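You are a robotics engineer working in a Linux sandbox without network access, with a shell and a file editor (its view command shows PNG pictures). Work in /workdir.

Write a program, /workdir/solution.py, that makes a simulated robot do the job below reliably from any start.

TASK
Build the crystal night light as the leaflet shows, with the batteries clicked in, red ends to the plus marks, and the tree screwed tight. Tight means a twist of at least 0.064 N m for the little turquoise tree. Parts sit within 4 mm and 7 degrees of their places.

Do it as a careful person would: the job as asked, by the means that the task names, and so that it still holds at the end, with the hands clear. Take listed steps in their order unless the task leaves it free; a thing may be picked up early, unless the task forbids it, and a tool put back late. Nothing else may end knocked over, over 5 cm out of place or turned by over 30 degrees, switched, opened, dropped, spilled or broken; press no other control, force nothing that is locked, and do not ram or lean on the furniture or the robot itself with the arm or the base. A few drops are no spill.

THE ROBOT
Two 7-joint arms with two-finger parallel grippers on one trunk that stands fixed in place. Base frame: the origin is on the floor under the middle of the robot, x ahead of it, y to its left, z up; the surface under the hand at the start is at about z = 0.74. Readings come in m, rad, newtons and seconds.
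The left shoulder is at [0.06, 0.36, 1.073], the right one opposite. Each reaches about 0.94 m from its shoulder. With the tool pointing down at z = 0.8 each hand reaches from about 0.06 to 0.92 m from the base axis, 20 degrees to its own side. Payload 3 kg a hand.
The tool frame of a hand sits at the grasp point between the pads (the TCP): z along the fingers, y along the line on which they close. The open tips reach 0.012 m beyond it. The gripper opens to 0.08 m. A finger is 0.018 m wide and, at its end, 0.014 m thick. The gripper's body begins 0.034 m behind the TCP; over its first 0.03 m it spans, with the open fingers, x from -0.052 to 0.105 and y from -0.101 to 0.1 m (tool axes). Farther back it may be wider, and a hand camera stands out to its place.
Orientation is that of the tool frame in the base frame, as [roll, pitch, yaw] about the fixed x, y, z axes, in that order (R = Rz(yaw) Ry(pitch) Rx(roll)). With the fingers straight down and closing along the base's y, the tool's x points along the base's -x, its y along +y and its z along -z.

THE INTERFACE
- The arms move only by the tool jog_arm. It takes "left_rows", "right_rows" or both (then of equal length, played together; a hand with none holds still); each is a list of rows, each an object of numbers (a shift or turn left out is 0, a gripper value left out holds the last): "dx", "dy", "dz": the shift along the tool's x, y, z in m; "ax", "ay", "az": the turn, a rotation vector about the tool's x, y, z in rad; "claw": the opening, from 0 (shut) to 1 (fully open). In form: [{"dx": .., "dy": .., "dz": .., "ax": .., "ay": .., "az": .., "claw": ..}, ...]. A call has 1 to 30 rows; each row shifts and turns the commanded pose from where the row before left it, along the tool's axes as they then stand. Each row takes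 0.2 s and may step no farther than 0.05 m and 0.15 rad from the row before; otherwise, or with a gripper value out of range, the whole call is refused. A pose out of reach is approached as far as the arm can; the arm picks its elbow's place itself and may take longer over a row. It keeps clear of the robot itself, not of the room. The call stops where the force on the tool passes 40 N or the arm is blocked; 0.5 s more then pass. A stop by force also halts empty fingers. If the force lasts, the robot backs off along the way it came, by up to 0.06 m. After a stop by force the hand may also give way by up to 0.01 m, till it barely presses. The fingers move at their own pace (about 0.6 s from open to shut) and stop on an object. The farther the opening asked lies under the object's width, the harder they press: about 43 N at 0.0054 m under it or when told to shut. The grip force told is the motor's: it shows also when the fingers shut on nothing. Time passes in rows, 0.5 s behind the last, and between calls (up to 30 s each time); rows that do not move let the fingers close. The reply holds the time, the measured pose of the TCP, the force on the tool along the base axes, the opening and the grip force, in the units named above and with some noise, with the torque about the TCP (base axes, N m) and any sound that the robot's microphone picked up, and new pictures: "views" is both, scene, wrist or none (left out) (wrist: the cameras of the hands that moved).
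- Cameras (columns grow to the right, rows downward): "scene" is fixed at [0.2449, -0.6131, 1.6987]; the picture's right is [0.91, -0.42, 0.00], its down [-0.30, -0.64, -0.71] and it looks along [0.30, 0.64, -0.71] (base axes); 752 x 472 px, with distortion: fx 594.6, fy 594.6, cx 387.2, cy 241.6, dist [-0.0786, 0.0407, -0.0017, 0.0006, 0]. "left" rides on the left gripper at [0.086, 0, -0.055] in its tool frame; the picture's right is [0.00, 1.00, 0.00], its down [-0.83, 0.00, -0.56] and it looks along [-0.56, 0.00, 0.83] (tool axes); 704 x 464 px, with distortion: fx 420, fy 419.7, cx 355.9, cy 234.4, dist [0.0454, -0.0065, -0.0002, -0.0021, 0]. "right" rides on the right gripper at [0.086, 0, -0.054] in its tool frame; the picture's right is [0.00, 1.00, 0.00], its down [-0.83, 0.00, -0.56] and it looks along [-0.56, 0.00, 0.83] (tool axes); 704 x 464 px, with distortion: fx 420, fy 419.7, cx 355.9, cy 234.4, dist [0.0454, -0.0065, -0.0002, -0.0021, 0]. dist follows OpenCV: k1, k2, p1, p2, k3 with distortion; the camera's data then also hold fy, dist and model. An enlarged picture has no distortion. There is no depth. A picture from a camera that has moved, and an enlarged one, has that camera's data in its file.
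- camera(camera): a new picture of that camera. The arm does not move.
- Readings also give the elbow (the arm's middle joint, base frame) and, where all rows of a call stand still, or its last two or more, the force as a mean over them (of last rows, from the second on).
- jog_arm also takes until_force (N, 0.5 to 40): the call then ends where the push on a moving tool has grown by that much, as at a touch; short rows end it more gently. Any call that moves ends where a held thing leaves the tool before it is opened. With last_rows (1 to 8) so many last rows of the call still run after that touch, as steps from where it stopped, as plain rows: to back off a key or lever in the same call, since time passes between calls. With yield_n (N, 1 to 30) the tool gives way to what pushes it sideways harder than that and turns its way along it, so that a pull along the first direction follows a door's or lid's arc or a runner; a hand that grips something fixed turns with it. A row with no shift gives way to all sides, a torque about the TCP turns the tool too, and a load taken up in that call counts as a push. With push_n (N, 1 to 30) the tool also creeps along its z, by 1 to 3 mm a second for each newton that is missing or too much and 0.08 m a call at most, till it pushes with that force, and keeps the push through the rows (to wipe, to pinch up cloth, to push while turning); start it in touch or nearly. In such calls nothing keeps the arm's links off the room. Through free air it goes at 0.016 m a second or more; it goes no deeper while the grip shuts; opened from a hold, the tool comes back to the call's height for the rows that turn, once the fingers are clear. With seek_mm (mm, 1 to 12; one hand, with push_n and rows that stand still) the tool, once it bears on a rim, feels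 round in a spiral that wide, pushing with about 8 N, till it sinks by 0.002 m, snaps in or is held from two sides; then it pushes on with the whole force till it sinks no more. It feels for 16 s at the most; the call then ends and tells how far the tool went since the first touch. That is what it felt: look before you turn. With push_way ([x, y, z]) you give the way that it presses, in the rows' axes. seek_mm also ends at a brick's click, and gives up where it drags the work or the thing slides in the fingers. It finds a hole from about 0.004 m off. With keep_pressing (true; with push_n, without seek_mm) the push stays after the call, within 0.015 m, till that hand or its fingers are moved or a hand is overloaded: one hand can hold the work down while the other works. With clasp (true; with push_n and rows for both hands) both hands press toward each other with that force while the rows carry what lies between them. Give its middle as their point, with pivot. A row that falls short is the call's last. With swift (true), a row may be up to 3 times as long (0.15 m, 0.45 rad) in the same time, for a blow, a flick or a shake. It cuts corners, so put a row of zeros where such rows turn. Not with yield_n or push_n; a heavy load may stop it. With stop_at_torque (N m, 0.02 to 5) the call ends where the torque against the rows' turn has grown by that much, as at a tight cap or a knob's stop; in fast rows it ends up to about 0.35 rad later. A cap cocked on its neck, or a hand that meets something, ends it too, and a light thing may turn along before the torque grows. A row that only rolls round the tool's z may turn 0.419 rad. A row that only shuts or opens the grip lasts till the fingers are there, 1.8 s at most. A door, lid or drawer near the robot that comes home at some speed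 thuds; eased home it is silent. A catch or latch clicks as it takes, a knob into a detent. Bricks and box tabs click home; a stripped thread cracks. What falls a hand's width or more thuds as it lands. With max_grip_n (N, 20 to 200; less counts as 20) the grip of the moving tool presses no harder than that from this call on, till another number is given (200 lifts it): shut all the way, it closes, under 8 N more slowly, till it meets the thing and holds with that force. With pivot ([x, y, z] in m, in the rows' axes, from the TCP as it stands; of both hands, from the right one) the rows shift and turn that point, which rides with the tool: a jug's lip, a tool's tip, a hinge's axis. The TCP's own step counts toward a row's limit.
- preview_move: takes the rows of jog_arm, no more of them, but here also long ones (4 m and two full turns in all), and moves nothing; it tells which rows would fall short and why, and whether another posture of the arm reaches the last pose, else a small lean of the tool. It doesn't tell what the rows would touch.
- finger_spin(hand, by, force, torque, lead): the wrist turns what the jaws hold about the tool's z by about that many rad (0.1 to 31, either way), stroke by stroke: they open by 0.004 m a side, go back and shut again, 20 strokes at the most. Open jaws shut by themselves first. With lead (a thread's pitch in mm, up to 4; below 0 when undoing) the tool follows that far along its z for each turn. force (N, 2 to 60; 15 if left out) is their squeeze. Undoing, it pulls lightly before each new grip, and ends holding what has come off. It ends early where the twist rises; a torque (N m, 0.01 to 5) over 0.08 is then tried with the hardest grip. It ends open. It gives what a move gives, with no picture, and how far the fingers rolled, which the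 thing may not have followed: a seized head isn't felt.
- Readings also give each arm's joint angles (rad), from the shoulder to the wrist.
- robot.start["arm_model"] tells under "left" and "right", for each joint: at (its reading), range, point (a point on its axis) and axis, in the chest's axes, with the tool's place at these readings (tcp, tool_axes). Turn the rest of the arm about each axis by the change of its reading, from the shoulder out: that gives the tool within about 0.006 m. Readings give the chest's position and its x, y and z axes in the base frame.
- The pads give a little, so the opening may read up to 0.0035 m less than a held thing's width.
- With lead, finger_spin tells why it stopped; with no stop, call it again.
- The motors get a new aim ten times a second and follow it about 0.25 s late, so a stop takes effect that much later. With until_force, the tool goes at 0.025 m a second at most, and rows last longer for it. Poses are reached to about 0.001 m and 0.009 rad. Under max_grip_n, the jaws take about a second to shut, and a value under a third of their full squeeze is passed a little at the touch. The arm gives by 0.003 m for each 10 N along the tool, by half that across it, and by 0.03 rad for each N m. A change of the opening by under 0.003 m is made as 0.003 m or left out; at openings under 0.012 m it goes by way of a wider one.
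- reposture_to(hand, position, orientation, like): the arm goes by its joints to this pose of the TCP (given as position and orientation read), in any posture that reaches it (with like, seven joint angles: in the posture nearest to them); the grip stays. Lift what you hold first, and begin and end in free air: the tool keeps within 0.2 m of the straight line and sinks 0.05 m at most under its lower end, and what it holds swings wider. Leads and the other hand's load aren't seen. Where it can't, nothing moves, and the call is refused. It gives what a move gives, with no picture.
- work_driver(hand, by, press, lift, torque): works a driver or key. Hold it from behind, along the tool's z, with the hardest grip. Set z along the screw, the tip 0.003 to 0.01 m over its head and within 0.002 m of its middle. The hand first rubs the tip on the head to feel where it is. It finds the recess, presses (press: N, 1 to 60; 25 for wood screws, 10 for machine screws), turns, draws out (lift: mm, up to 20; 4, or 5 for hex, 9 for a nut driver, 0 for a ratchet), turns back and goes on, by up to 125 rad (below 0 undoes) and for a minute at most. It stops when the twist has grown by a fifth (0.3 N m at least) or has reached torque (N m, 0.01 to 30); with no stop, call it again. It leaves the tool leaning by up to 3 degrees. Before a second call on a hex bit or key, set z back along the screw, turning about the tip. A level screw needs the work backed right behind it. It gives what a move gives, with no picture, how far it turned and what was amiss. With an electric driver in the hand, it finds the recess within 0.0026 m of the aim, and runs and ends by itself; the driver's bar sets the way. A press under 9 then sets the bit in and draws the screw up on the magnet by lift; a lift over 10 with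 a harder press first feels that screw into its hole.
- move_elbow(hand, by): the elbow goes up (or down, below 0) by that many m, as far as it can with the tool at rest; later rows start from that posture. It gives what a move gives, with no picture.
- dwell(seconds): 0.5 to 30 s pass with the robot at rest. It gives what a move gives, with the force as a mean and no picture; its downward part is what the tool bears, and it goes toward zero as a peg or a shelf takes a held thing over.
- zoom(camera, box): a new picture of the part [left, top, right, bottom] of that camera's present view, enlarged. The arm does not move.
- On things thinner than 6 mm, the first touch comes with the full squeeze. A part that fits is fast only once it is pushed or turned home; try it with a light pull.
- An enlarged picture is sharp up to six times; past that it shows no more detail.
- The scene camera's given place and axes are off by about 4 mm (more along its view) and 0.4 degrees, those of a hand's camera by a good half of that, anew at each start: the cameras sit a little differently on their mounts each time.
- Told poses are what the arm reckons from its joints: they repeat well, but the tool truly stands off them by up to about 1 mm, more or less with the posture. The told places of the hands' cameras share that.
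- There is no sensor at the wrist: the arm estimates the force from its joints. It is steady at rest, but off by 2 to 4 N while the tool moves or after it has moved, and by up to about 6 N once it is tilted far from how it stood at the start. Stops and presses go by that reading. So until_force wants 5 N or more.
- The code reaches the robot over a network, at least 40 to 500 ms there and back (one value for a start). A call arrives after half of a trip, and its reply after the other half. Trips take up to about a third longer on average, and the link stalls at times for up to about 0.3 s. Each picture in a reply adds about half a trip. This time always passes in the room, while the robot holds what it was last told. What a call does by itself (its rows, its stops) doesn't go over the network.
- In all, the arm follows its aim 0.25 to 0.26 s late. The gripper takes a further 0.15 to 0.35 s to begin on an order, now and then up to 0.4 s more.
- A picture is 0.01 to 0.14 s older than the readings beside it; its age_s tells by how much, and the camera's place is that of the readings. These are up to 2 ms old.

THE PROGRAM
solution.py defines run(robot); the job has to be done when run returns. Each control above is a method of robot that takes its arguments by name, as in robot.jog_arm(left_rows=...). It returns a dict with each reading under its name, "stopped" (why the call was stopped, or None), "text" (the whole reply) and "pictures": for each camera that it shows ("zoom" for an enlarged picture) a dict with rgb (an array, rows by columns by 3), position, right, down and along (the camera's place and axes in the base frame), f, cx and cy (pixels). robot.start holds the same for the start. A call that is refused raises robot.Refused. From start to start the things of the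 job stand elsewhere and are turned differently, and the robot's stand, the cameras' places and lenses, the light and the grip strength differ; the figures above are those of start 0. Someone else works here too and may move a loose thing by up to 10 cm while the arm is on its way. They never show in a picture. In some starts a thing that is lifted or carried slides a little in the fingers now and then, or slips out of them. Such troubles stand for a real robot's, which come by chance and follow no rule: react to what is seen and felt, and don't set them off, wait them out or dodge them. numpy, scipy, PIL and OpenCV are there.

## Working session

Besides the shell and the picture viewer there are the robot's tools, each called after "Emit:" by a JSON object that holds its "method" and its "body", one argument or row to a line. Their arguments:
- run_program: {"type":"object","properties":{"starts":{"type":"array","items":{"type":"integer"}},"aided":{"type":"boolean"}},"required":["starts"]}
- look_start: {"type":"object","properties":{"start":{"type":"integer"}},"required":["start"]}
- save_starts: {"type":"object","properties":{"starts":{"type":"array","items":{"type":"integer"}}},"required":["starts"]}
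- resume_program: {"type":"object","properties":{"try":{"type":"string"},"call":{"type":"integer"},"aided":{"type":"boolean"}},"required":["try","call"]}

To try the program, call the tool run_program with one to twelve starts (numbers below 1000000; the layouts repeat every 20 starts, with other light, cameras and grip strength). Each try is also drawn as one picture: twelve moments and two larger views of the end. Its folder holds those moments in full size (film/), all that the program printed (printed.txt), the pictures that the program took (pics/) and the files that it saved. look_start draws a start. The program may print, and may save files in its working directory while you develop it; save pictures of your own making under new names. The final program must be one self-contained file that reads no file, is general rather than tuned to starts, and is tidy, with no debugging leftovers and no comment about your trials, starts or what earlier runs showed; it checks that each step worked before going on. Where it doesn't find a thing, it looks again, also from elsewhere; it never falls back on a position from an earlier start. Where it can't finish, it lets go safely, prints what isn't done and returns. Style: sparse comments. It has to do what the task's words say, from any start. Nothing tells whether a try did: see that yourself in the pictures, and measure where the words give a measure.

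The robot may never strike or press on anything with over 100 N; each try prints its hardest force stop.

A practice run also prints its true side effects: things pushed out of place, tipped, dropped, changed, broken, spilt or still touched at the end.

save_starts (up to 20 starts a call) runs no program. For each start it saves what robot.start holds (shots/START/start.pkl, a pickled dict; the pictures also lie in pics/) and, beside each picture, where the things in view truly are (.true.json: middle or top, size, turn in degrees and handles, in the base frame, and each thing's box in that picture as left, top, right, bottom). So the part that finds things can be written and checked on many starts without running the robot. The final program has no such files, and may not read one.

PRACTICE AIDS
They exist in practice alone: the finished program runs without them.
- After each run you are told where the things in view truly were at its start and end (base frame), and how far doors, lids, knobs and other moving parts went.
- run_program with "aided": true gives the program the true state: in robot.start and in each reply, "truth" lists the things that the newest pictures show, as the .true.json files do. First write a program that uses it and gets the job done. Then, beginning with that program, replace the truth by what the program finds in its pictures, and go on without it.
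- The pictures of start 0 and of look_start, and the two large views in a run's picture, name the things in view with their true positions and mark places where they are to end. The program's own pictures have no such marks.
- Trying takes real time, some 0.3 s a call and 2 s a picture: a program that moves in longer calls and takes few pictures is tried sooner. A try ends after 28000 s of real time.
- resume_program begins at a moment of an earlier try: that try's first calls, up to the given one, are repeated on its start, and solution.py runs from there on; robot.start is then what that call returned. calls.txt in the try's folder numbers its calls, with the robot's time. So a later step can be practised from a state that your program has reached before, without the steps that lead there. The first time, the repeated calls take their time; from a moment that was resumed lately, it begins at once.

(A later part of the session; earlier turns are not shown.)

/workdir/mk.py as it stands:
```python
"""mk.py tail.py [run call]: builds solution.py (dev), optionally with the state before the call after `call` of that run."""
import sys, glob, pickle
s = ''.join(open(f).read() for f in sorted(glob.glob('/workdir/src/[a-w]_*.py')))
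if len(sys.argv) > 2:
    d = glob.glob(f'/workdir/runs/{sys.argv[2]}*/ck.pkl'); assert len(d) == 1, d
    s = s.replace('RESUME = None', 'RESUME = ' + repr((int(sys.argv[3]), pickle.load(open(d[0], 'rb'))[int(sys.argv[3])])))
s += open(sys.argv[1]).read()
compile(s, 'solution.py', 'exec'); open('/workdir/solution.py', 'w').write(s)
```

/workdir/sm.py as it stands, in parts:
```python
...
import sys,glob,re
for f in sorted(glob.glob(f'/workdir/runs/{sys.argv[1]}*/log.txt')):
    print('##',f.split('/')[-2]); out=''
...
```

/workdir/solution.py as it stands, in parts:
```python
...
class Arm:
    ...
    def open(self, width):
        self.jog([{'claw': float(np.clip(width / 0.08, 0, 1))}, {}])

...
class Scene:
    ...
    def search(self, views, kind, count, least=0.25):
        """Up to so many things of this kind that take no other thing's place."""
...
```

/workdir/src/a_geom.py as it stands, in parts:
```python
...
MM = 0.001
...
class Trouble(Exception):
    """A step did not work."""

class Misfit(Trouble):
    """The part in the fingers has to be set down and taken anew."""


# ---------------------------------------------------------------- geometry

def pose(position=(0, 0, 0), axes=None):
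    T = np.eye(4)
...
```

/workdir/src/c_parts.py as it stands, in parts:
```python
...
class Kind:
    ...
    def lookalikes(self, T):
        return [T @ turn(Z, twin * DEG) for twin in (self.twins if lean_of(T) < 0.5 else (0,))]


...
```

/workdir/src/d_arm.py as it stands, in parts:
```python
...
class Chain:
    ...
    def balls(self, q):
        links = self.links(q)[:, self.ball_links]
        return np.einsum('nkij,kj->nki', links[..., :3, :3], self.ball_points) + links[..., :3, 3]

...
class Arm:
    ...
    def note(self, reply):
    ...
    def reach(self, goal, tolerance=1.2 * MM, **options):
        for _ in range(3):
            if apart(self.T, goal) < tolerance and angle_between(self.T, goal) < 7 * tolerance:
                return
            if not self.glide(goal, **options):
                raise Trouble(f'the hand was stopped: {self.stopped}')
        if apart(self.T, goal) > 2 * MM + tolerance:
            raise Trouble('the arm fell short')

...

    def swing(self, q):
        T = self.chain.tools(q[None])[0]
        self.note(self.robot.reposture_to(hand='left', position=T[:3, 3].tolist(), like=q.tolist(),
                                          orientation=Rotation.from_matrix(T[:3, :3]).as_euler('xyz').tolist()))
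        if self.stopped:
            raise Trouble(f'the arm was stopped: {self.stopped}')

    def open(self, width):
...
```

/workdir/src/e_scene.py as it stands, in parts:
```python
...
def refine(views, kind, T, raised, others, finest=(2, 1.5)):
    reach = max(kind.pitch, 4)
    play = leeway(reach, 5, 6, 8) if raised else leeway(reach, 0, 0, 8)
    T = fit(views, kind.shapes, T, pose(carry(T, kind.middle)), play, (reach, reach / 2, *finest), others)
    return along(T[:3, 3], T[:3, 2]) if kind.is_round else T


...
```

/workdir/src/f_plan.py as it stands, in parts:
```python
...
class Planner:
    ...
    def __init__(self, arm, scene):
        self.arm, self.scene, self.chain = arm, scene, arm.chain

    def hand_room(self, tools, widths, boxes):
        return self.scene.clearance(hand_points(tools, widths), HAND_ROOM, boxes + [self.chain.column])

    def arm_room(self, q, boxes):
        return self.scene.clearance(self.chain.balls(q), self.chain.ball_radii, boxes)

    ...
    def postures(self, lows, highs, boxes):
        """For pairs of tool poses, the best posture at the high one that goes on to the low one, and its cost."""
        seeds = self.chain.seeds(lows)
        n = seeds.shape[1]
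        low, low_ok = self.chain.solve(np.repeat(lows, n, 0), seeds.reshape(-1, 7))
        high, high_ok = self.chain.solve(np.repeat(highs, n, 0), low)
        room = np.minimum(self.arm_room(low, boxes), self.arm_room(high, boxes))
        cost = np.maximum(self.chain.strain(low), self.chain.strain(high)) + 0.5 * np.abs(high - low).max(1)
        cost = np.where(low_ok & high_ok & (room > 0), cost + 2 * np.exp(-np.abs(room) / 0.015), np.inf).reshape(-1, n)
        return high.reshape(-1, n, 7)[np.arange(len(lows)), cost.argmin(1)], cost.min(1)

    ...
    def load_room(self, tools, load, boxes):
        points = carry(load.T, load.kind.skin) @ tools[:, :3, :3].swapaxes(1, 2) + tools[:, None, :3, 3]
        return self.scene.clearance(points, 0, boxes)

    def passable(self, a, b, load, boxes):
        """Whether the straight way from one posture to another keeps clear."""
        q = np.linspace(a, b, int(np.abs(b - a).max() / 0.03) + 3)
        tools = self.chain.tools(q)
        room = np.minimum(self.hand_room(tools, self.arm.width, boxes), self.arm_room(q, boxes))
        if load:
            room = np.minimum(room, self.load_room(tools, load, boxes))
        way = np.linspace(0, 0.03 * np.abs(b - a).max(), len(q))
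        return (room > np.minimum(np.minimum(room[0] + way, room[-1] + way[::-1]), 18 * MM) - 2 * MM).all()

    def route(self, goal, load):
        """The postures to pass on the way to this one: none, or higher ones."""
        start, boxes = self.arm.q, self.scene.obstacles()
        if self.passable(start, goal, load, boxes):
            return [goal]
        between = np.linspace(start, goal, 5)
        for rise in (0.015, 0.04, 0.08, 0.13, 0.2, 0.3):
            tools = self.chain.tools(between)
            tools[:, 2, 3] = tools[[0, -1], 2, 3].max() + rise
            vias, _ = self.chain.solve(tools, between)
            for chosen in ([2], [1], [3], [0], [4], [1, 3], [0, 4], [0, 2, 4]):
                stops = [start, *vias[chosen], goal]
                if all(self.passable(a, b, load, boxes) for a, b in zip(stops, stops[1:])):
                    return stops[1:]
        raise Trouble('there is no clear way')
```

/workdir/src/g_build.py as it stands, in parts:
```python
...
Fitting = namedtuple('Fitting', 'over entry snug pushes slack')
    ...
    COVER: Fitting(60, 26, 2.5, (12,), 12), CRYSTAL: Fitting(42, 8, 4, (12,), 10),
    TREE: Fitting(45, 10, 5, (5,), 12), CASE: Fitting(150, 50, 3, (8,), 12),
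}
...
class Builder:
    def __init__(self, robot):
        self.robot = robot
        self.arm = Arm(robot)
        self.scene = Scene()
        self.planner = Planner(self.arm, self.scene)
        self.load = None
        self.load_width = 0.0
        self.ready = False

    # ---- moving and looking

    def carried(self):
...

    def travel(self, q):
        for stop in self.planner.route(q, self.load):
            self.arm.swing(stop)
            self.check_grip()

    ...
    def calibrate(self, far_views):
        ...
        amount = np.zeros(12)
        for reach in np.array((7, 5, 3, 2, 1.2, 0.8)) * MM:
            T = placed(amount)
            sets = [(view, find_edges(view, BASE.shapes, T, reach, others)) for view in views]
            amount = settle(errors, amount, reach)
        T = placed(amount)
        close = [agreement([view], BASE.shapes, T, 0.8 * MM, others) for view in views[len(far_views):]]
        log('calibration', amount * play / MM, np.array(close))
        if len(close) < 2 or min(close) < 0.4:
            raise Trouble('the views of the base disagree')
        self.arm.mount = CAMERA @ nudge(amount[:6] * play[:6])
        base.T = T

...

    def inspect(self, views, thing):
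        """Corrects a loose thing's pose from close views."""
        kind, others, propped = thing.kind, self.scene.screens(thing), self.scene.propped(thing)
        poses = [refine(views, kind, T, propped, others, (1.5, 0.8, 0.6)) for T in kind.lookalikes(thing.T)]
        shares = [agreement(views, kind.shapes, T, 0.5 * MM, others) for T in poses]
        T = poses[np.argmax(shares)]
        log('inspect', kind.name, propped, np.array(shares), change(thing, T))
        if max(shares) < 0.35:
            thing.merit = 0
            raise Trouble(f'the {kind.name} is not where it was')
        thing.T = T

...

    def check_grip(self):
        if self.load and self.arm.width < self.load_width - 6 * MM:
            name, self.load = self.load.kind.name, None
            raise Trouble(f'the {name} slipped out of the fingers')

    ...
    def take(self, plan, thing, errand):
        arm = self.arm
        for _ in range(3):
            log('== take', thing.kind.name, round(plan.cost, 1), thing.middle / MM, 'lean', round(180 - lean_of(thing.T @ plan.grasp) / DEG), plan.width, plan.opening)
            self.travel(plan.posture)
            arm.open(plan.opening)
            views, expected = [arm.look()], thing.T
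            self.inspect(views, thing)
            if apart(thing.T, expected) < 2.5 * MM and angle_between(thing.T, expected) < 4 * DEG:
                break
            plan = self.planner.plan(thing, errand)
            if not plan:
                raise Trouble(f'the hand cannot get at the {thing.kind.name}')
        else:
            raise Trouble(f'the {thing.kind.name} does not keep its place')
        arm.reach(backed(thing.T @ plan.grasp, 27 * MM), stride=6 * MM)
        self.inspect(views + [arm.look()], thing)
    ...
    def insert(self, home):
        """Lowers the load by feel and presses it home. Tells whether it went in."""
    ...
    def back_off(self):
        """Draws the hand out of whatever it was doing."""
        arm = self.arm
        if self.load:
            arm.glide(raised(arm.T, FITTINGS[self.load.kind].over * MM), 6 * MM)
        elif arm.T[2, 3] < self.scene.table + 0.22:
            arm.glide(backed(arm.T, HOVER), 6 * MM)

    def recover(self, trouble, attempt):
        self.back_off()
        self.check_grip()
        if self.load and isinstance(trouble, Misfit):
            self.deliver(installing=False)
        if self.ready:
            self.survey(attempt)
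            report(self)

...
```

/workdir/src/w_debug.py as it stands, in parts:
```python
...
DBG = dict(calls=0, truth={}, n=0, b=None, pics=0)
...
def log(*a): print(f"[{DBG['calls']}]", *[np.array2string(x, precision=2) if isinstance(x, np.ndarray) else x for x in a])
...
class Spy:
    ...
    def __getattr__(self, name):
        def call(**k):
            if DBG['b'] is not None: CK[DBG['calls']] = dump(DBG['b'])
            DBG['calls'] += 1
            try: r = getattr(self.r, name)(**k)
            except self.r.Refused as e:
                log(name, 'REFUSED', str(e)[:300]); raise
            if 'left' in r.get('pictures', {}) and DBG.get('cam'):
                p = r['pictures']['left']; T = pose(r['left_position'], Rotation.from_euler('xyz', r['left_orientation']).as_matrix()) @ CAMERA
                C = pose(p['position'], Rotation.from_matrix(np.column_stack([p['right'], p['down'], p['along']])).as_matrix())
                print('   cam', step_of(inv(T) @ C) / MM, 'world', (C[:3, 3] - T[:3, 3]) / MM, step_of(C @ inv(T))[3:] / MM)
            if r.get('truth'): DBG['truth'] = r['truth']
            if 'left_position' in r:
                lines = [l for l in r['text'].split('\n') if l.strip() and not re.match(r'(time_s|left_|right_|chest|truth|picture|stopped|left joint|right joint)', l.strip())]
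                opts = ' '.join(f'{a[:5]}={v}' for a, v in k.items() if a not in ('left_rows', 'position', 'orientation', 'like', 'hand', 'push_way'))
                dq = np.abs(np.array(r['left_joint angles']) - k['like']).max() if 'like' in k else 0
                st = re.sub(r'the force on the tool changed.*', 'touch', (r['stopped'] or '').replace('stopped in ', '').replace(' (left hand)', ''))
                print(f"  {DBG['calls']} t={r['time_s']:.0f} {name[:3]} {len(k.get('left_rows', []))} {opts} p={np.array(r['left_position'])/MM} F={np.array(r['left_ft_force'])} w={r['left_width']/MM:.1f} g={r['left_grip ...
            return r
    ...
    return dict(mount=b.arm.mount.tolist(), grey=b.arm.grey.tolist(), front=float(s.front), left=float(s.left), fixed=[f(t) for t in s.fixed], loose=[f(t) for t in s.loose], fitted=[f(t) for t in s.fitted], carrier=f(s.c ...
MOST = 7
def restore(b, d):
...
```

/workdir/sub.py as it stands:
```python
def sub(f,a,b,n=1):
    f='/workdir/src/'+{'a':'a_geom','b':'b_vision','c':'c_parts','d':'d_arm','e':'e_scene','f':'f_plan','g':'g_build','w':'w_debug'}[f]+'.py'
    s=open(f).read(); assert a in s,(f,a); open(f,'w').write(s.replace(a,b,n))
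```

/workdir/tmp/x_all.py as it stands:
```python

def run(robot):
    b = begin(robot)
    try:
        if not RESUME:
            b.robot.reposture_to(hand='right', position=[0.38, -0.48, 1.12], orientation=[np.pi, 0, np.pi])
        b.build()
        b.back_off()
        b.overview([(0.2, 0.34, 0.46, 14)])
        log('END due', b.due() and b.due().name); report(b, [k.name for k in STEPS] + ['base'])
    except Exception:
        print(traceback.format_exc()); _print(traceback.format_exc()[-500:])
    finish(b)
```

```bash
cd /workdir && cat > tmp/ed30.py <<'E'
import sys; sys.path.insert(0,'/workdir')
from sub import sub
sub('a','''class Misfit(Trouble):
    """The part in the fingers has to be set down and taken anew."""
''','''class Misfit(Trouble):
    """The part in the fingers has to be set down and taken anew."""


class Stuck(Trouble):
    """The arm did not get where it was sent."""
''')
sub('d',"raise Trouble(f'the hand was stopped: {self.stopped}')","raise Stuck(f'the hand was stopped: {self.stopped}')")
sub('d',"raise Trouble('the arm fell short')","raise Stuck('the arm fell short')")
sub('d','''        T = self.chain.tools(q[None])[0]
        self.note(self.robot.reposture_to(hand='left', position=T[:3, 3].tolist(), like=q.tolist(),
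                                          orientation=Rotation.from_matrix(T[:3, :3]).as_euler('xyz').tolist()))
        if self.stopped:
            raise Trouble(f'the arm was stopped: {self.stopped}')
''','''        """Goes to a posture by the joints, in legs along which the tool keeps near a straight line."""
        tools = self.chain.tools(np.linspace(self.q, q, 9))
        places, halfway = tools[:, :3, 3], (self.q + q) / 2
        bulge = np.linalg.norm(places - np.linspace(places[0], places[-1], 9), axis=1).max()
        if depth and (bulge > 0.1 or places[:, 2].min() < places[[0, -1], 2].min() - 0.025):
            self.swing(halfway, depth - 1)
            return self.swing(q, depth - 1)
        try:
            self.note(self.robot.reposture_to(
                hand='left', position=places[-1].tolist(), like=q.tolist(),
                orientation=Rotation.from_matrix(tools[-1, :3, :3]).as_euler('xyz').tolist()))
        except self.robot.Refused as refusal:
            raise Stuck(f'the arm refused a move: {refusal}') from refusal
        if self.stopped:
            raise Stuck(f'the arm was stopped: {self.stopped}')
''')
sub('d','def swing(self, q):','def swing(self, q, depth=3):')
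sub('f','''        self.arm, self.scene, self.chain = arm, scene, arm.chain
''','''        self.arm, self.scene, self.chain = arm, scene, arm.chain
        self.shunned = []
''')
sub('f','''        cost = np.where(low_ok & high_ok''','''        for q in self.shunned:
            cost += 3 * (np.abs(high - q).max(1) < 0.35)
        cost = np.where(low_ok & high_ok''')
sub('f','''    def passable(self, a, b, load, boxes):
        """Whether the straight way from one posture to another keeps clear."""
        q = np.linspace(a, b, int(np.abs(b - a).max() / 0.03) + 3)
        tools = self.chain.tools(q)
        room = np.minimum(self.hand_room(tools, self.arm.width, boxes), self.arm_room(q, boxes))
        if load:
            room = np.minimum(room, self.load_room(tools, load, boxes))
        way = np.linspace(0, 0.03 * np.abs(b - a).max(), len(q))
        return''','''    def passable(self, stops, load, boxes):
        """Whether the way through these postures keeps clear; it may be tight near its two ends only."""
        q = np.vstack([np.linspace(a, b, int(np.abs(b - a).max() / 0.03) + 3) for a, b in zip(stops, stops[1:])])
        tools = self.chain.tools(q)
        room = np.minimum(self.hand_room(tools, self.arm.width, boxes), self.arm_room(q, boxes))
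        if load:
            room = np.minimum(room, self.load_room(tools, load, boxes))
        way = 0.9 * MM * np.arange(len(q))
        return''')
sub('f','if self.passable(start, goal, load, boxes):','if self.passable([start, goal], load, boxes):')
sub('f','''                stops = [start, *vias[chosen], goal]
                if all(self.passable(a, b, load, boxes) for a, b in zip(stops, stops[1:])):
                    return stops[1:]
        raise Trouble('there is no clear way')''','''                if self.passable([start, *vias[chosen], goal], load, boxes):
                    return [*vias[chosen], goal]
        raise Stuck('there is no clear way')''')
sub('g','''        self.ready = False

''','''        self.ready = False
        self.aim = self.arm.q

''')
sub('g','''    def travel(self, q):
''','''    def travel(self, q):
        self.aim = q
''')
sub('g','''        if len(close) < 2 or min(close) < 0.4:''','''        if sum(share > 0.45 for share in close) < max(len(close) - 1, 2):''')
sub('g','''    def inspect(self, views, thing):
        """Corrects a loose thing's pose from close views."""''','''    def inspect(self, views, thing, anew=False):
        """Corrects a loose thing's pose from close views; anew, also which way round it lies."""''')
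sub('g','''        poses = [refine(views, kind, T, propped, others, (1.5, 0.8, 0.6)) for T in kind.lookalikes(thing.T)]
''','''        poses = [refine(views, kind, T, propped, others, (1.5, 0.8, 0.6))
                 for T in (kind.lookalikes(thing.T) if anew else [thing.T])]
''')
sub('g','''        for _ in range(3):
            log('== take\'''','''        for attempt in range(3):
            log('== take\'''')
sub('g','''            self.inspect(views, thing)
            if apart''','''            self.inspect(views, thing, anew=attempt == 0)
            if apart''')
sub('g','''    def check_grip(self):
        if self.load and self.arm.width < self.load_width - 6 * MM:
''','''    def slipped(self):
        return self.load and self.arm.width < self.load_width - 6 * MM

    def check_grip(self):
        if self.slipped():
''')
sub('g','''        self.back_off()
        self.check_grip()
        if self.load and isinstance(trouble, Misfit):''','''        self.back_off()
        if self.slipped():
            self.load = None
        elif isinstance(trouble, Stuck):
            self.planner.shunned.append(self.aim)
        if self.load and isinstance(trouble, Misfit):''')
sub('g','TREE: Fitting(45, 10, 5, (5,), 12)','TREE: Fitting(45, 10, 6.5, (5,), 12)')
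sub('w',"""                dq = np.abs""","""                b = DBG['b']; qn = np.array(r['left_joint angles'])
                wall = (b.scene.left + 0.01 - (b.arm.chain.balls(qn[None])[0, :, 1] + b.arm.chain.ball_radii).max()) / MM
                extra = (f'WALL={wall:.0f} ' if wall < 15 else '') + (f"q={','.join(f'{x:.2f}' for x in qn)} way={np.abs(qn - b.arm.q).max():.2f}" if name[:3] == 'rep' else '')
                dq = np.abs""")
sub('w',"""f'dq={dq:.2f}' if dq > 0.3 else '', st,""","""f'dq={dq:.2f}' if dq > 0.15 else '', extra, st,""")
sub('w',"t={r['time_s']:.0f}","t={r['time_s']:.1f}")
sub('w',"MOST = 7","MOST = 9")
E
python tmp/ed30.py && cat sm.py && python mk.py tmp/x_all.py
```

```text
"""sm.py run: compact summary"""
import sys,glob,re
for f in sorted(glob.glob(f'/workdir/runs/{sys.argv[1]}*/log.txt')):
    print('##',f.split('/')[-2]); out=''
    for l in open(f):
        l=l.rstrip()
        if m:=re.match(r'\[(\d+)\] == take (\w+) ([\d.]+) .* lean (\d+) ([\d.]+)',l): out+=f'\n{m[1]} {m[2]} c{m[3]} l{m[4]} w{float(m[5])*1000:.0f}'
        elif m:=re.match(r'\[\d+\] height \[(.*)\]',l): out+=f' h{float(m[1].split()[2]):.1f}'
        elif m:=re.match(r'\[\d+\] top (\S+)',l): out+=f' top{float(m[1]):.1f}'
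        elif m:=re.match(r'\[\d+\] (seated|load) \w+ (\S+) \[(.*?)\]',l):
            v=[float(x) for x in m[3].split()]; d=sum(x*x for x in v[:3])**.5; a=sum(x*x for x in v[3:])**.5
            if m[1]=='seated': out+=f' S{m[2]}/{d:.1f}'
            elif float(m[2])<0.7 or d>2.5 or a>3: out+=f' load{m[2]}/{d:.1f}/{a:.0f}'
        elif m:=re.match(r'\[\d+\] carrier (\S+)',l):
            if float(m[1])<0.55: out+=f' car{m[1]}'
        elif m:=re.match(r'\[\d+\] inspect \w+ (\w+) \[(.*?)\]',l):
            s=max(map(float,m[2].split()))
            if s<0.6: out+=f' insp{s}'
        elif 'calibration' in l: out+='\n'+re.sub(r' +',' ',l)
        elif 'glance True' in l: out+='\n'+l
        elif l.startswith('Setback') or 'REFUSED' in l or 'Error' in l or ' END ' in l: out+='\n'+l[:220]
        elif re.match(r'  \d+ t=',l):
            if ' fin ' in l: out+=' spin'+re.search(r'rolled: (\S+)',l)[1]+('T' if 'rose to the torque' in l else '['+l.split(' g=')[1][:150]+']' if re.search(r'g=\d+  \S',l) else '')
            if 'seek_' in l: out+=' seek'
            if m:=re.search(r'limit at (\d+) N',l): out+=f' !!{m[1]}N@{l.split()[0]}'
            if m:=re.search(r'heard: (.*?)( stops| fingers|$)',l): out+=f' <{m[1]}>'
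    print(out.strip())
```

```bash
cd /workdir && grep -n "shunned\|def swing\|def slipped\|anew" src/*.py | head -20; python - <<'E'
s=open('/workdir/sm.py').read()
if 'WALL' not in s:
    s=s.replace("""            if 'seek_' in l""","""            if m:=re.search(r'WALL=(\\S+)',l): out+=f' W{m[1]}' if int(m[1])<8 else ''
            if m:=re.search(r'dq=(\\S+)',l): out+=f' dq{m[1]}@{l.split()[0]}'
            if 'leant' in l: out+=f' LEANT@{l.split()[0]}'
            if 'seek_' in l""")
    open('/workdir/sm.py','w').write(s)
E
python mk.py tmp/x_all.py; grep -c "" solution.py
```

```text
src/a_geom.py:22:    """The part in the fingers has to be set down and taken anew."""
src/d_arm.py:167:    def swing(self, q, depth=3):
src/e_scene.py:198:        """Finds everything anew. What is not seen again stays an obstacle, without merit."""
src/f_plan.py:38:        self.shunned = []
src/f_plan.py:64:        for q in self.shunned:
src/g_build.py:128:    def inspect(self, views, thing, anew=False):
src/g_build.py:129:        """Corrects a loose thing's pose from close views; anew, also which way round it lies."""
src/g_build.py:132:                 for T in (kind.lookalikes(thing.T) if anew else [thing.T])]
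src/g_build.py:163:    def slipped(self):
src/g_build.py:274:            self.inspect(views, thing, anew=attempt == 0)
src/g_build.py:451:            self.planner.shunned.append(self.aim)
1677
```

Emit:
{"method": "run_program", "body": {
  "starts": [22,26,27,24,29,30,31,32],
  "aided": true
}}

```text
start 22: the program ran to its end; ended at 389 s after 194 calls; force stops 0; side effects: none; picture: runs/020_start22/film.png
truly, at the start (base frame, m): weighted lamp base middle [0.458, 0.256, 0.764], turned -88.0 degrees; green lamp board middle [0.337, 0.516, 0.746], turned -153.0 degrees; lamp cover middle [0.284, 0.378, 0.775], turned -178.0 degrees; rose quartz crystal middle [0.351, 0.188, 0.759], turned -12.0 degrees; rose quartz crystal middle [0.455, 0.38, 0.759], turned 56.0 degrees; rose quartz crystal middle [0.466, -0.015, 0.759], turned -149.0 degrees; rose quartz crystal middle [0.395, 0.41, 0.759], turned -178.0 degrees; clear case middle [0.518, 0.485, 0.822], turned 105.0 degrees; blue battery middle [0.247, 0.255, 0.747], turned -21.0 degrees; blue battery middle [0.267, 0.187, 0.747], turned 61.0 degrees; blue battery middle [0.456, 0.028, 0.747], turned 23.0 degrees; little turquoise tree middle [0.347, 0.02, 0.761], turned 95.0 degrees; crystal block middle [0.456, 0.1, 0.748], turned -90.0 degrees; green sign middle [0.531, -0.165, 0.779], turned -90.0 degrees; leaflet middle [0.687, 0.149, 0.873], turned -85.0 degrees; stand shelf middle [0.462, -0.165, 0.758], turned -90.0 degrees
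truly, at the end (base frame, m): weighted lamp base middle [0.459, 0.256, 0.764], turned -87.0 degrees; green lamp board middle [0.337, 0.516, 0.746], turned -153.0 degrees; lamp cover middle [0.284, 0.378, 0.775], turned -178.0 degrees; rose quartz crystal middle [0.351, 0.188, 0.759], turned -12.0 degrees; rose quartz crystal middle [0.455, 0.38, 0.759], turned 56.0 degrees; rose quartz crystal middle [0.466, -0.015, 0.759], turned -149.0 degrees; rose quartz crystal middle [0.395, 0.41, 0.759], turned -178.0 degrees; clear case middle [0.518, 0.485, 0.822], turned 105.0 degrees; blue battery middle [0.429, 0.254, 0.771], turned -88.0 degrees; blue battery middle [0.459, 0.256, 0.772], turned -87.0 degrees; blue battery middle [0.489, 0.257, 0.771], turned -87.0 degrees; little turquoise tree middle [0.347, 0.02, 0.761], turned 95.0 degrees; stepped side middle [0.433, -0.551, 0.85], turned -90.0 degrees; stepped side middle [0.433, -0.599, 0.85], turned -90.0 degrees; walnut stand base middle [0.433, -0.4, 0.749], turned -90.0 degrees; leaflet middle [0.687, 0.149, 0.873], turned -85.0 degrees
81 Setback: the arm refused a move: it found no way there; nothing moved
105 Setback: the arm refused a move: it found no way there; nothing moved
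107 Setback: the arm refused a move: it found no way there; nothing moved
132 Setback: there is no clear way
142 Setback: there is no clear way
152 Setback: there is no clear way
162 Setback: there is no clear way
172 Setback: there is no clear way
182 Setback: there is no clear way
192 Setback: there is no clear way

start 26: the program ran to its end; ended at 188 s after 116 calls; force stops 0; side effects: lamp cell2 is still touched; picture: runs/020_start26/film.png
truly, at the start (base frame, m): weighted lamp base middle [0.47, 0.161, 0.764], turned 118.0 degrees; green lamp board middle [0.304, 0.365, 0.746], turned 163.0 degrees; lamp cover middle [0.446, 0.402, 0.775], turned -168.0 degrees; rose quartz crystal middle [0.251, 0.073, 0.759], turned -144.0 degrees; rose quartz crystal middle [0.287, 0.252, 0.759], turned -90.0 degrees; rose quartz crystal middle [0.427, -0.09, 0.759], turned 46.0 degrees; rose quartz crystal middle [0.548, 0.012, 0.747], turned -14.0 degrees; clear case middle [0.668, 0.43, 0.822], turned 84.0 degrees; blue battery middle [0.241, -0.092, 0.747], turned -85.0 degrees; blue battery middle [0.498, -0.098, 0.747], turned 69.0 degrees; blue battery middle [0.279, 0.361, 0.749], turned 86.0 degrees; little turquoise tree middle [0.325, 0.151, 0.761], turned 101.0 degrees; green sign middle [0.531, -0.265, 0.779], turned -90.0 degrees; leaflet middle [0.72, -0.43, 0.873], turned -90.0 degrees; stand shelf middle [0.462, -0.265, 0.758], turned -90.0 degrees; shelf rest middle [0.411, -0.265, 0.754], turned -90.0 degrees
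truly, at the end (base frame, m): weighted lamp base middle [0.469, 0.162, 0.764], turned 118.0 degrees; green lamp board middle [0.304, 0.365, 0.746], turned 163.0 degrees; lamp cover middle [0.446, 0.402, 0.775], turned -168.0 degrees; rose quartz crystal middle [0.251, 0.073, 0.759], turned -144.0 degrees; rose quartz crystal middle [0.287, 0.252, 0.759], turned -90.0 degrees; rose quartz crystal middle [0.427, -0.09, 0.759], turned 46.0 degrees; rose quartz crystal middle [0.548, 0.012, 0.747], turned -14.0 degrees; clear case middle [0.668, 0.43, 0.822], turned 84.0 degrees; blue battery middle [0.496, 0.176, 0.771], turned 117.0 degrees; blue battery middle [0.469, 0.162, 0.771], turned 118.0 degrees; blue battery middle [0.279, 0.36, 0.871], turned 87.0 degrees; little turquoise tree middle [0.325, 0.151, 0.761], turned 101.0 degrees; battery rest middle [0.326, 0.025, 0.748], turned -90.0 degrees; stepped side middle [0.433, -0.651, 0.85], turned -90.0 degrees; walnut stand base middle [0.433, -0.5, 0.749], turned -90.0 degrees; stepped side middle [0.433, -0.699, 0.85], turned -90.0 degrees
96 Setback: the arm refused a move: it found no way there; nothing moved
98 Setback: the arm refused a move: it found no way there; nothing moved
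100 Setback: the arm refused a move: it found no way there; nothing moved
102 Setback: the arm refused a move: it found no way there; nothing moved
104 Setback: the arm refused a move: it found no way there; nothing moved
106 Setback: the arm refused a move: it found no way there; nothing moved
108 Setback: the arm refused a move: it found no way there; nothing moved
110 Setback: the arm refused a move: it found no way there; nothing moved
112 Setback: the arm refused a move: it found no way there; nothing moved
114 Setback: the arm refused a move: it found no way there; nothing moved
e "solution.py", line 1156, in visit
    self.travel(q[np.argmax(good)])
    ~~~~~~~~~~~^^^^^^^^^^^^^^^^^^^^
  File "solution.py", line 1145, in travel
    self.arm.swing(stop)
    ~~~~~~~~~~~~~~^^^^^^
  File "solution.py", line 700, in swing
    self.swing(halfway, depth - 1)
    ~~~~~~~~~~^^^^^^^^^^^^^^^^^^^^
  File "solution.py", line 707, in swing
    raise Stuck(f'the arm refused a move: {refusal}') from refusal
<run_path>.Stuck: the arm refused a move: it found no way there; nothing moved

start 27: the program ran to its end; ended at 241 s after 126 calls; force stops 0; side effects: lamp cell2 is still touched; picture: runs/020_start27/film.png
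truly, at the start (base frame, m): weighted lamp base middle [0.369, 0.263, 0.764], turned 81.0 degrees; green lamp board middle [0.298, 0.421, 0.746], turned -100.0 degrees; lamp cover middle [0.428, 0.459, 0.775], turned 5.0 degrees; rose quartz crystal middle [0.587, 0.294, 0.759], turned -75.0 degrees; rose quartz crystal middle [0.486, 0.275, 0.759], turned -97.0 degrees; rose quartz crystal middle [0.51, 0.014, 0.759], turned 71.0 degrees; rose quartz crystal middle [0.471, 0.016, 0.759], turned -79.0 degrees; clear case middle [0.664, 0.484, 0.822], turned 171.0 degrees; blue battery middle [0.365, 0.076, 0.747], turned 152.0 degrees; blue battery middle [0.484, 0.217, 0.747], turned 115.0 degrees; blue battery middle [0.317, 0.397, 0.749], turned -98.0 degrees; little turquoise tree middle [0.557, 0.156, 0.761], turned 123.0 degrees; leaflet middle [0.742, 0.181, 0.873], turned -97.0 degrees; green sign middle [0.531, -0.165, 0.779], turned -90.0 degrees; crystal block middle [0.456, 0.1, 0.748], turned -90.0 degrees; stand shelf middle [0.462, -0.165, 0.758], turned -90.0 degrees
truly, at the end (base frame, m): weighted lamp base middle [0.369, 0.263, 0.764], turned 81.0 degrees; green lamp board middle [0.298, 0.421, 0.746], turned -100.0 degrees; lamp cover middle [0.428, 0.459, 0.775], turned 5.0 degrees; rose quartz crystal middle [0.587, 0.294, 0.759], turned -75.0 degrees; rose quartz crystal middle [0.486, 0.275, 0.759], turned -97.0 degrees; rose quartz crystal middle [0.51, 0.014, 0.759], turned 71.0 degrees; rose quartz crystal middle [0.471, 0.016, 0.759], turned -79.0 degrees; clear case middle [0.664, 0.484, 0.822], turned 171.0 degrees; blue battery middle [0.399, 0.258, 0.771], turned 80.0 degrees; blue battery middle [0.369, 0.263, 0.771], turned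 81.0 degrees; blue battery middle [0.482, 0.296, 1.109], turned 180.0 degrees; little turquoise tree middle [0.557, 0.156, 0.761], turned 123.0 degrees; stepped side middle [0.433, -0.551, 0.85], turned -90.0 degrees; stepped side middle [0.433, -0.599, 0.85], turned -90.0 degrees; walnut stand base middle [0.433, -0.4, 0.749], turned -90.0 degrees; slotted block middle [0.434, -0.575, 0.75], turned -90.0 degrees
94 Setback: the arm refused a move: it found no way there; nothing moved
96 Setback: the arm refused a move: it found no way there; nothing moved
98 Setback: the arm refused a move: it found no way there; nothing moved
100 Setback: the arm refused a move: it found no way there; nothing moved
102 Setback: the arm refused a move: it found no way there; nothing moved
104 Setback: the arm refused a move: it found no way there; nothing moved
106 Setback: the arm refused a move: it found no way there; nothing moved
108 Setback: the arm refused a move: it found no way there; nothing moved
110 Setback: the arm refused a move: it found no way there; nothing moved
123 Setback: the arm refused a move: it found no way there; nothing moved

start 24: the program ran to its end; ended at 663 s after 354 calls; force stops 0; side effects: none; picture: runs/020_start24/film.png
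truly, at the start (base frame, m): weighted lamp base middle [0.439, 0.157, 0.764], turned -103.0 degrees; green lamp board middle [0.415, 0.458, 0.746], turned 80.0 degrees; lamp cover middle [0.606, 0.41, 0.775], turned -125.0 degrees; rose quartz crystal middle [0.383, 0.266, 0.759], turned 158.0 degrees; rose quartz crystal middle [0.607, -0.031, 0.759], turned 101.0 degrees; rose quartz crystal middle [0.481, 0.262, 0.759], turned -150.0 degrees; rose quartz crystal middle [0.572, -0.103, 0.759], turned 137.0 degrees; clear case middle [0.789, 0.385, 0.822], turned 40.0 degrees; blue battery middle [0.384, 0.336, 0.747], turned -121.0 degrees; blue battery middle [0.587, 0.103, 0.747], turned 65.0 degrees; blue battery middle [0.573, 0.16, 0.747], turned 175.0 degrees; little turquoise tree middle [0.462, -0.087, 0.761], turned 12.0 degrees; crystal block middle [0.506, 0.0, 0.748], turned -90.0 degrees; battery rest middle [0.376, 0.025, 0.748], turned -90.0 degrees; green sign middle [0.581, -0.265, 0.779], turned -90.0 degrees; stand shelf middle [0.512, -0.265, 0.758], turned -90.0 degrees
truly, at the end (base frame, m): weighted lamp base middle [0.439, 0.157, 0.764], turned -104.0 degrees; lamp cover middle [0.44, 0.156, 0.793], turned 166.0 degrees; rose quartz crystal middle [0.4, 0.132, 0.818], turned 107.0 degrees; rose quartz crystal middle [0.415, 0.196, 0.818], turned 47.0 degrees; rose quartz crystal middle [0.48, 0.18, 0.818], turned -134.0 degrees; rose quartz crystal middle [0.464, 0.116, 0.818], turned 166.0 degrees; clear case middle [0.44, 0.156, 0.84], turned -14.0 degrees; little turquoise tree middle [0.44, 0.156, 0.855], turned 69.0 degrees; stepped side middle [0.483, -0.651, 0.85], turned -90.0 degrees; walnut stand base middle [0.483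, -0.5, 0.749], turned -90.0 degrees; leaflet middle [0.747, 0.063, 0.873], turned -93.0 degrees; stepped side middle [0.483, -0.699, 0.85], turned -90.0 degrees; crystal block middle [0.506, 0.0, 0.748], turned -90.0 degrees; stand shelf middle [0.356, -0.265, 0.758], turned -90.0 degrees; stand shelf middle [0.434, -0.265, 0.758], turned -90.0 degrees; slotted block middle [0.484, -0.675, 0.75], turned -90.0 degrees

start 29: the program ran to its end; ended at 806 s after 364 calls; force stops 0; side effects: none; picture: runs/020_start29/film.png
truly, at the start (base frame, m): weighted lamp base middle [0.597, 0.197, 0.764], turned -87.0 degrees; green lamp board middle [0.458, 0.38, 0.746], turned -88.0 degrees; lamp cover middle [0.609, 0.4, 0.775], turned 144.0 degrees; rose quartz crystal middle [0.72, 0.007, 0.759], turned -21.0 degrees; rose quartz crystal middle [0.464, 0.236, 0.759], turned -59.0 degrees; rose quartz crystal middle [0.685, -0.019, 0.759], turned 67.0 degrees; rose quartz crystal middle [0.683, 0.058, 0.759], turned 87.0 degrees; clear case middle [0.799, 0.49, 0.822], turned -81.0 degrees; blue battery middle [0.415, 0.428, 0.747], turned 18.0 degrees; blue battery middle [0.414, 0.166, 0.747], turned -44.0 degrees; blue battery middle [0.625, -0.084, 0.747], turned -26.0 degrees; little turquoise tree middle [0.463, 0.005, 0.761], turned 89.0 degrees; stand shelf middle [0.534, -0.215, 0.758], turned -90.0 degrees; stand shelf middle [0.612, -0.215, 0.758], turned -90.0 degrees; green sign middle [0.681, -0.215, 0.779], turned -90.0 degrees; shelf rest middle [0.561, -0.215, 0.754], turned -90.0 degrees
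truly, at the end (base frame, m): weighted lamp base middle [0.598, 0.197, 0.764], turned -87.0 degrees; lamp cover middle [0.597, 0.196, 0.793], turned 93.0 degrees; rose quartz crystal middle [0.629, 0.23, 0.818], turned 0.0 degrees; rose quartz crystal middle [0.563, 0.227, 0.818], turned -59.0 degrees; rose quartz crystal middle [0.567, 0.161, 0.818], turned 63.0 degrees; rose quartz crystal middle [0.632, 0.165, 0.818], turned 123.0 degrees; clear case middle [0.597, 0.196, 0.84], turned -87.0 degrees; little turquoise tree middle [0.597, 0.196, 0.855], turned 62.0 degrees; leaflet middle [0.878, 0.167, 0.873], turned -96.0 degrees; stepped side middle [0.583, -0.601, 0.85], turned -90.0 degrees; crystal block middle [0.606, 0.05, 0.748], turned -90.0 degrees; stepped side middle [0.583, -0.649, 0.85], turned -90.0 degrees; walnut stand base middle [0.583, -0.45, 0.749], turned -90.0 degrees; orange carnelian tree middle [0.471, -0.715, 0.772], turned -90.0 degrees; battery rest middle [0.443, 0.125, 0.748], turned -88.0 degrees; slotted block middle [0.584, -0.625, 0.75], turned -90.0 degrees
143 Setback: the hand was stopped: stopped in row 2 (left hand): the held thing left the tool; the commanded pose is now the measured one

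start 30: the program ran to its end; ended at 770 s after 352 calls; force stops 0; side effects: none; picture: runs/020_start30/film.png
truly, at the start (base frame, m): weighted lamp base middle [0.543, 0.196, 0.764], turned 168.0 degrees; green lamp board middle [0.418, 0.345, 0.746], turned -96.0 degrees; lamp cover middle [0.556, 0.403, 0.775], turned 2.0 degrees; rose quartz crystal middle [0.411, 0.133, 0.759], turned -29.0 degrees; rose quartz crystal middle [0.362, 0.094, 0.759], turned -102.0 degrees; rose quartz crystal middle [0.593, 0.072, 0.759], turned 96.0 degrees; rose quartz crystal middle [0.403, -0.051, 0.759], turned -70.0 degrees; clear case middle [0.732, 0.4, 0.822], turned -146.0 degrees; blue battery middle [0.429, -0.113, 0.747], turned 168.0 degrees; blue battery middle [0.365, 0.184, 0.747], turned -49.0 degrees; blue battery middle [0.392, 0.343, 0.749], turned -106.0 degrees; little turquoise tree middle [0.543, -0.098, 0.761], turned 37.0 degrees; crystal block middle [0.556, 0.0, 0.748], turned -90.0 degrees; battery rest middle [0.426, 0.025, 0.748], turned -90.0 degrees; stand shelf middle [0.484, -0.265, 0.758], turned -90.0 degrees; stand shelf middle [0.406, -0.265, 0.758], turned -90.0 degrees
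truly, at the end (base frame, m): weighted lamp base middle [0.543, 0.196, 0.764], turned 167.0 degrees; lamp cover middle [0.543, 0.196, 0.793], turned -12.0 degrees; rose quartz crystal middle [0.505, 0.17, 0.818], turned -11.0 degrees; rose quartz crystal middle [0.518, 0.235, 0.818], turned -72.0 degrees; rose quartz crystal middle [0.569, 0.156, 0.818], turned 108.0 degrees; rose quartz crystal middle [0.582, 0.221, 0.818], turned -12.0 degrees; clear case middle [0.543, 0.196, 0.84], turned 169.0 degrees; little turquoise tree middle [0.543, 0.196, 0.855], turned 102.0 degrees; leaflet middle [0.801, 0.067, 0.873], turned -89.0 degrees; stepped side middle [0.533, -0.651, 0.85], turned -90.0 degrees; walnut stand base middle [0.533, -0.5, 0.749], turned -90.0 degrees; stepped side middle [0.533, -0.699, 0.85], turned -90.0 degrees; crystal block middle [0.556, 0.0, 0.748], turned -90.0 degrees; stand shelf middle [0.406, -0.265, 0.758], turned -90.0 degrees; stand shelf middle [0.484, -0.265, 0.758], turned -90.0 degrees; battery rest middle [0.426, 0.025, 0.748], turned -90.0 degrees

start 31: the program ran to its end; ended at 755 s after 361 calls; force stops 0; side effects: none; picture: runs/020_start31/film.png
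truly, at the start (base frame, m): weighted lamp base middle [0.473, 0.173, 0.764], turned 90.0 degrees; green lamp board middle [0.344, 0.451, 0.746], turned -73.0 degrees; lamp cover middle [0.48, 0.351, 0.775], turned -76.0 degrees; rose quartz crystal middle [0.594, 0.259, 0.759], turned -75.0 degrees; rose quartz crystal middle [0.335, 0.292, 0.759], turned -89.0 degrees; rose quartz crystal middle [0.466, -0.109, 0.759], turned 35.0 degrees; rose quartz crystal middle [0.585, 0.023, 0.759], turned 52.0 degrees; clear case middle [0.655, 0.386, 0.822], turned 82.0 degrees; blue battery middle [0.336, 0.139, 0.747], turned -145.0 degrees; blue battery middle [0.364, 0.209, 0.747], turned -49.0 degrees; blue battery middle [0.379, 0.314, 0.747], turned 123.0 degrees; little turquoise tree middle [0.383, -0.062, 0.761], turned 174.0 degrees; crystal block middle [0.506, 0.0, 0.748], turned -90.0 degrees; battery rest middle [0.376, 0.025, 0.748], turned -90.0 degrees; green sign middle [0.581, -0.265, 0.779], turned -90.0 degrees; stand shelf middle [0.512, -0.265, 0.758], turned -90.0 degrees
truly, at the end (base frame, m): weighted lamp base middle [0.473, 0.173, 0.764], turned 90.0 degrees; lamp cover middle [0.473, 0.173, 0.793], turned -89.0 degrees; rose quartz crystal middle [0.505, 0.206, 0.818], turned -119.0 degrees; rose quartz crystal middle [0.439, 0.205, 0.818], turned -119.0 degrees; rose quartz crystal middle [0.506, 0.14, 0.818], turned 61.0 degrees; rose quartz crystal middle [0.44, 0.139, 0.818], turned 61.0 degrees; clear case middle [0.473, 0.172, 0.84], turned 91.0 degrees; little turquoise tree middle [0.473, 0.173, 0.855], turned 39.0 degrees; stepped side middle [0.483, -0.651, 0.85], turned -90.0 degrees; walnut stand base middle [0.483,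 -0.5, 0.749], turned -90.0 degrees; stepped side middle [0.483, -0.699, 0.85], turned -90.0 degrees; leaflet middle [0.764, 0.034, 0.873], turned -102.0 degrees; crystal block middle [0.506, 0.0, 0.748], turned -90.0 degrees; stand shelf middle [0.356, -0.265, 0.758], turned -90.0 degrees; stand shelf middle [0.434, -0.265, 0.758], turned -90.0 degrees; slotted block middle [0.484, -0.675, 0.75], turned -90.0 degrees
118 Setback: there is no clear way
143 Setback: no cover is seen

start 32: the program ran to its end; ended at 726 s after 376 calls; force stops 0; side effects: none; picture: runs/020_start32/film.png
truly, at the start (base frame, m): weighted lamp base middle [0.503, 0.209, 0.764], turned -14.0 degrees; green lamp board middle [0.434, 0.375, 0.746], turned 174.0 degrees; lamp cover middle [0.565, 0.373, 0.775], turned -97.0 degrees; rose quartz crystal middle [0.486, -0.075, 0.759], turned -115.0 degrees; rose quartz crystal middle [0.704, 0.175, 0.759], turned 77.0 degrees; rose quartz crystal middle [0.499, 0.082, 0.759], turned -88.0 degrees; rose quartz crystal middle [0.481, -0.132, 0.759], turned 62.0 degrees; clear case middle [0.768, 0.422, 0.822], turned 44.0 degrees; blue battery middle [0.613, -0.09, 0.747], turned -153.0 degrees; blue battery middle [0.684, -0.091, 0.747], turned 7.0 degrees; blue battery middle [0.65, 0.258, 0.747], turned 143.0 degrees; little turquoise tree middle [0.669, 0.088, 0.761], turned -125.0 degrees; stand shelf middle [0.534, -0.265, 0.758], turned -90.0 degrees; stand shelf middle [0.612, -0.265, 0.758], turned -90.0 degrees; green sign middle [0.681, -0.265, 0.779], turned -90.0 degrees; shelf rest middle [0.561, -0.265, 0.754], turned -90.0 degrees
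truly, at the end (base frame, m): weighted lamp base middle [0.504, 0.209, 0.764], turned -14.0 degrees; lamp cover middle [0.504, 0.209, 0.793], turned -104.0 degrees; rose quartz crystal middle [0.544, 0.234, 0.818], turned -104.0 degrees; rose quartz crystal middle [0.479, 0.249, 0.818], turned 77.0 degrees; rose quartz crystal middle [0.528, 0.17, 0.818], turned -44.0 degrees; rose quartz crystal middle [0.464, 0.185, 0.818], turned 137.0 degrees; clear case middle [0.504, 0.209, 0.84], turned -14.0 degrees; little turquoise tree middle [0.504, 0.209, 0.855], turned 98.0 degrees; leaflet middle [0.87, 0.104, 0.873], turned -94.0 degrees; crystal block middle [0.606, 0.0, 0.748], turned -90.0 degrees; stepped side middle [0.583, -0.651, 0.85], turned -90.0 degrees; walnut stand base middle [0.583, -0.5, 0.749], turned -90.0 degrees; stand shelf middle [0.456, -0.265, 0.758], turned -90.0 degrees; battery rest middle [0.476, 0.025, 0.748], turned -90.0 degrees; stepped side middle [0.583, -0.699, 0.85], turned -90.0 degrees; stand shelf middle [0.534, -0.265, 0.758], turned -90.0 degrees
142 Setback: the arm was stopped: stopped (left hand): the held thing left the tool; the commanded pose is now the measured one
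```

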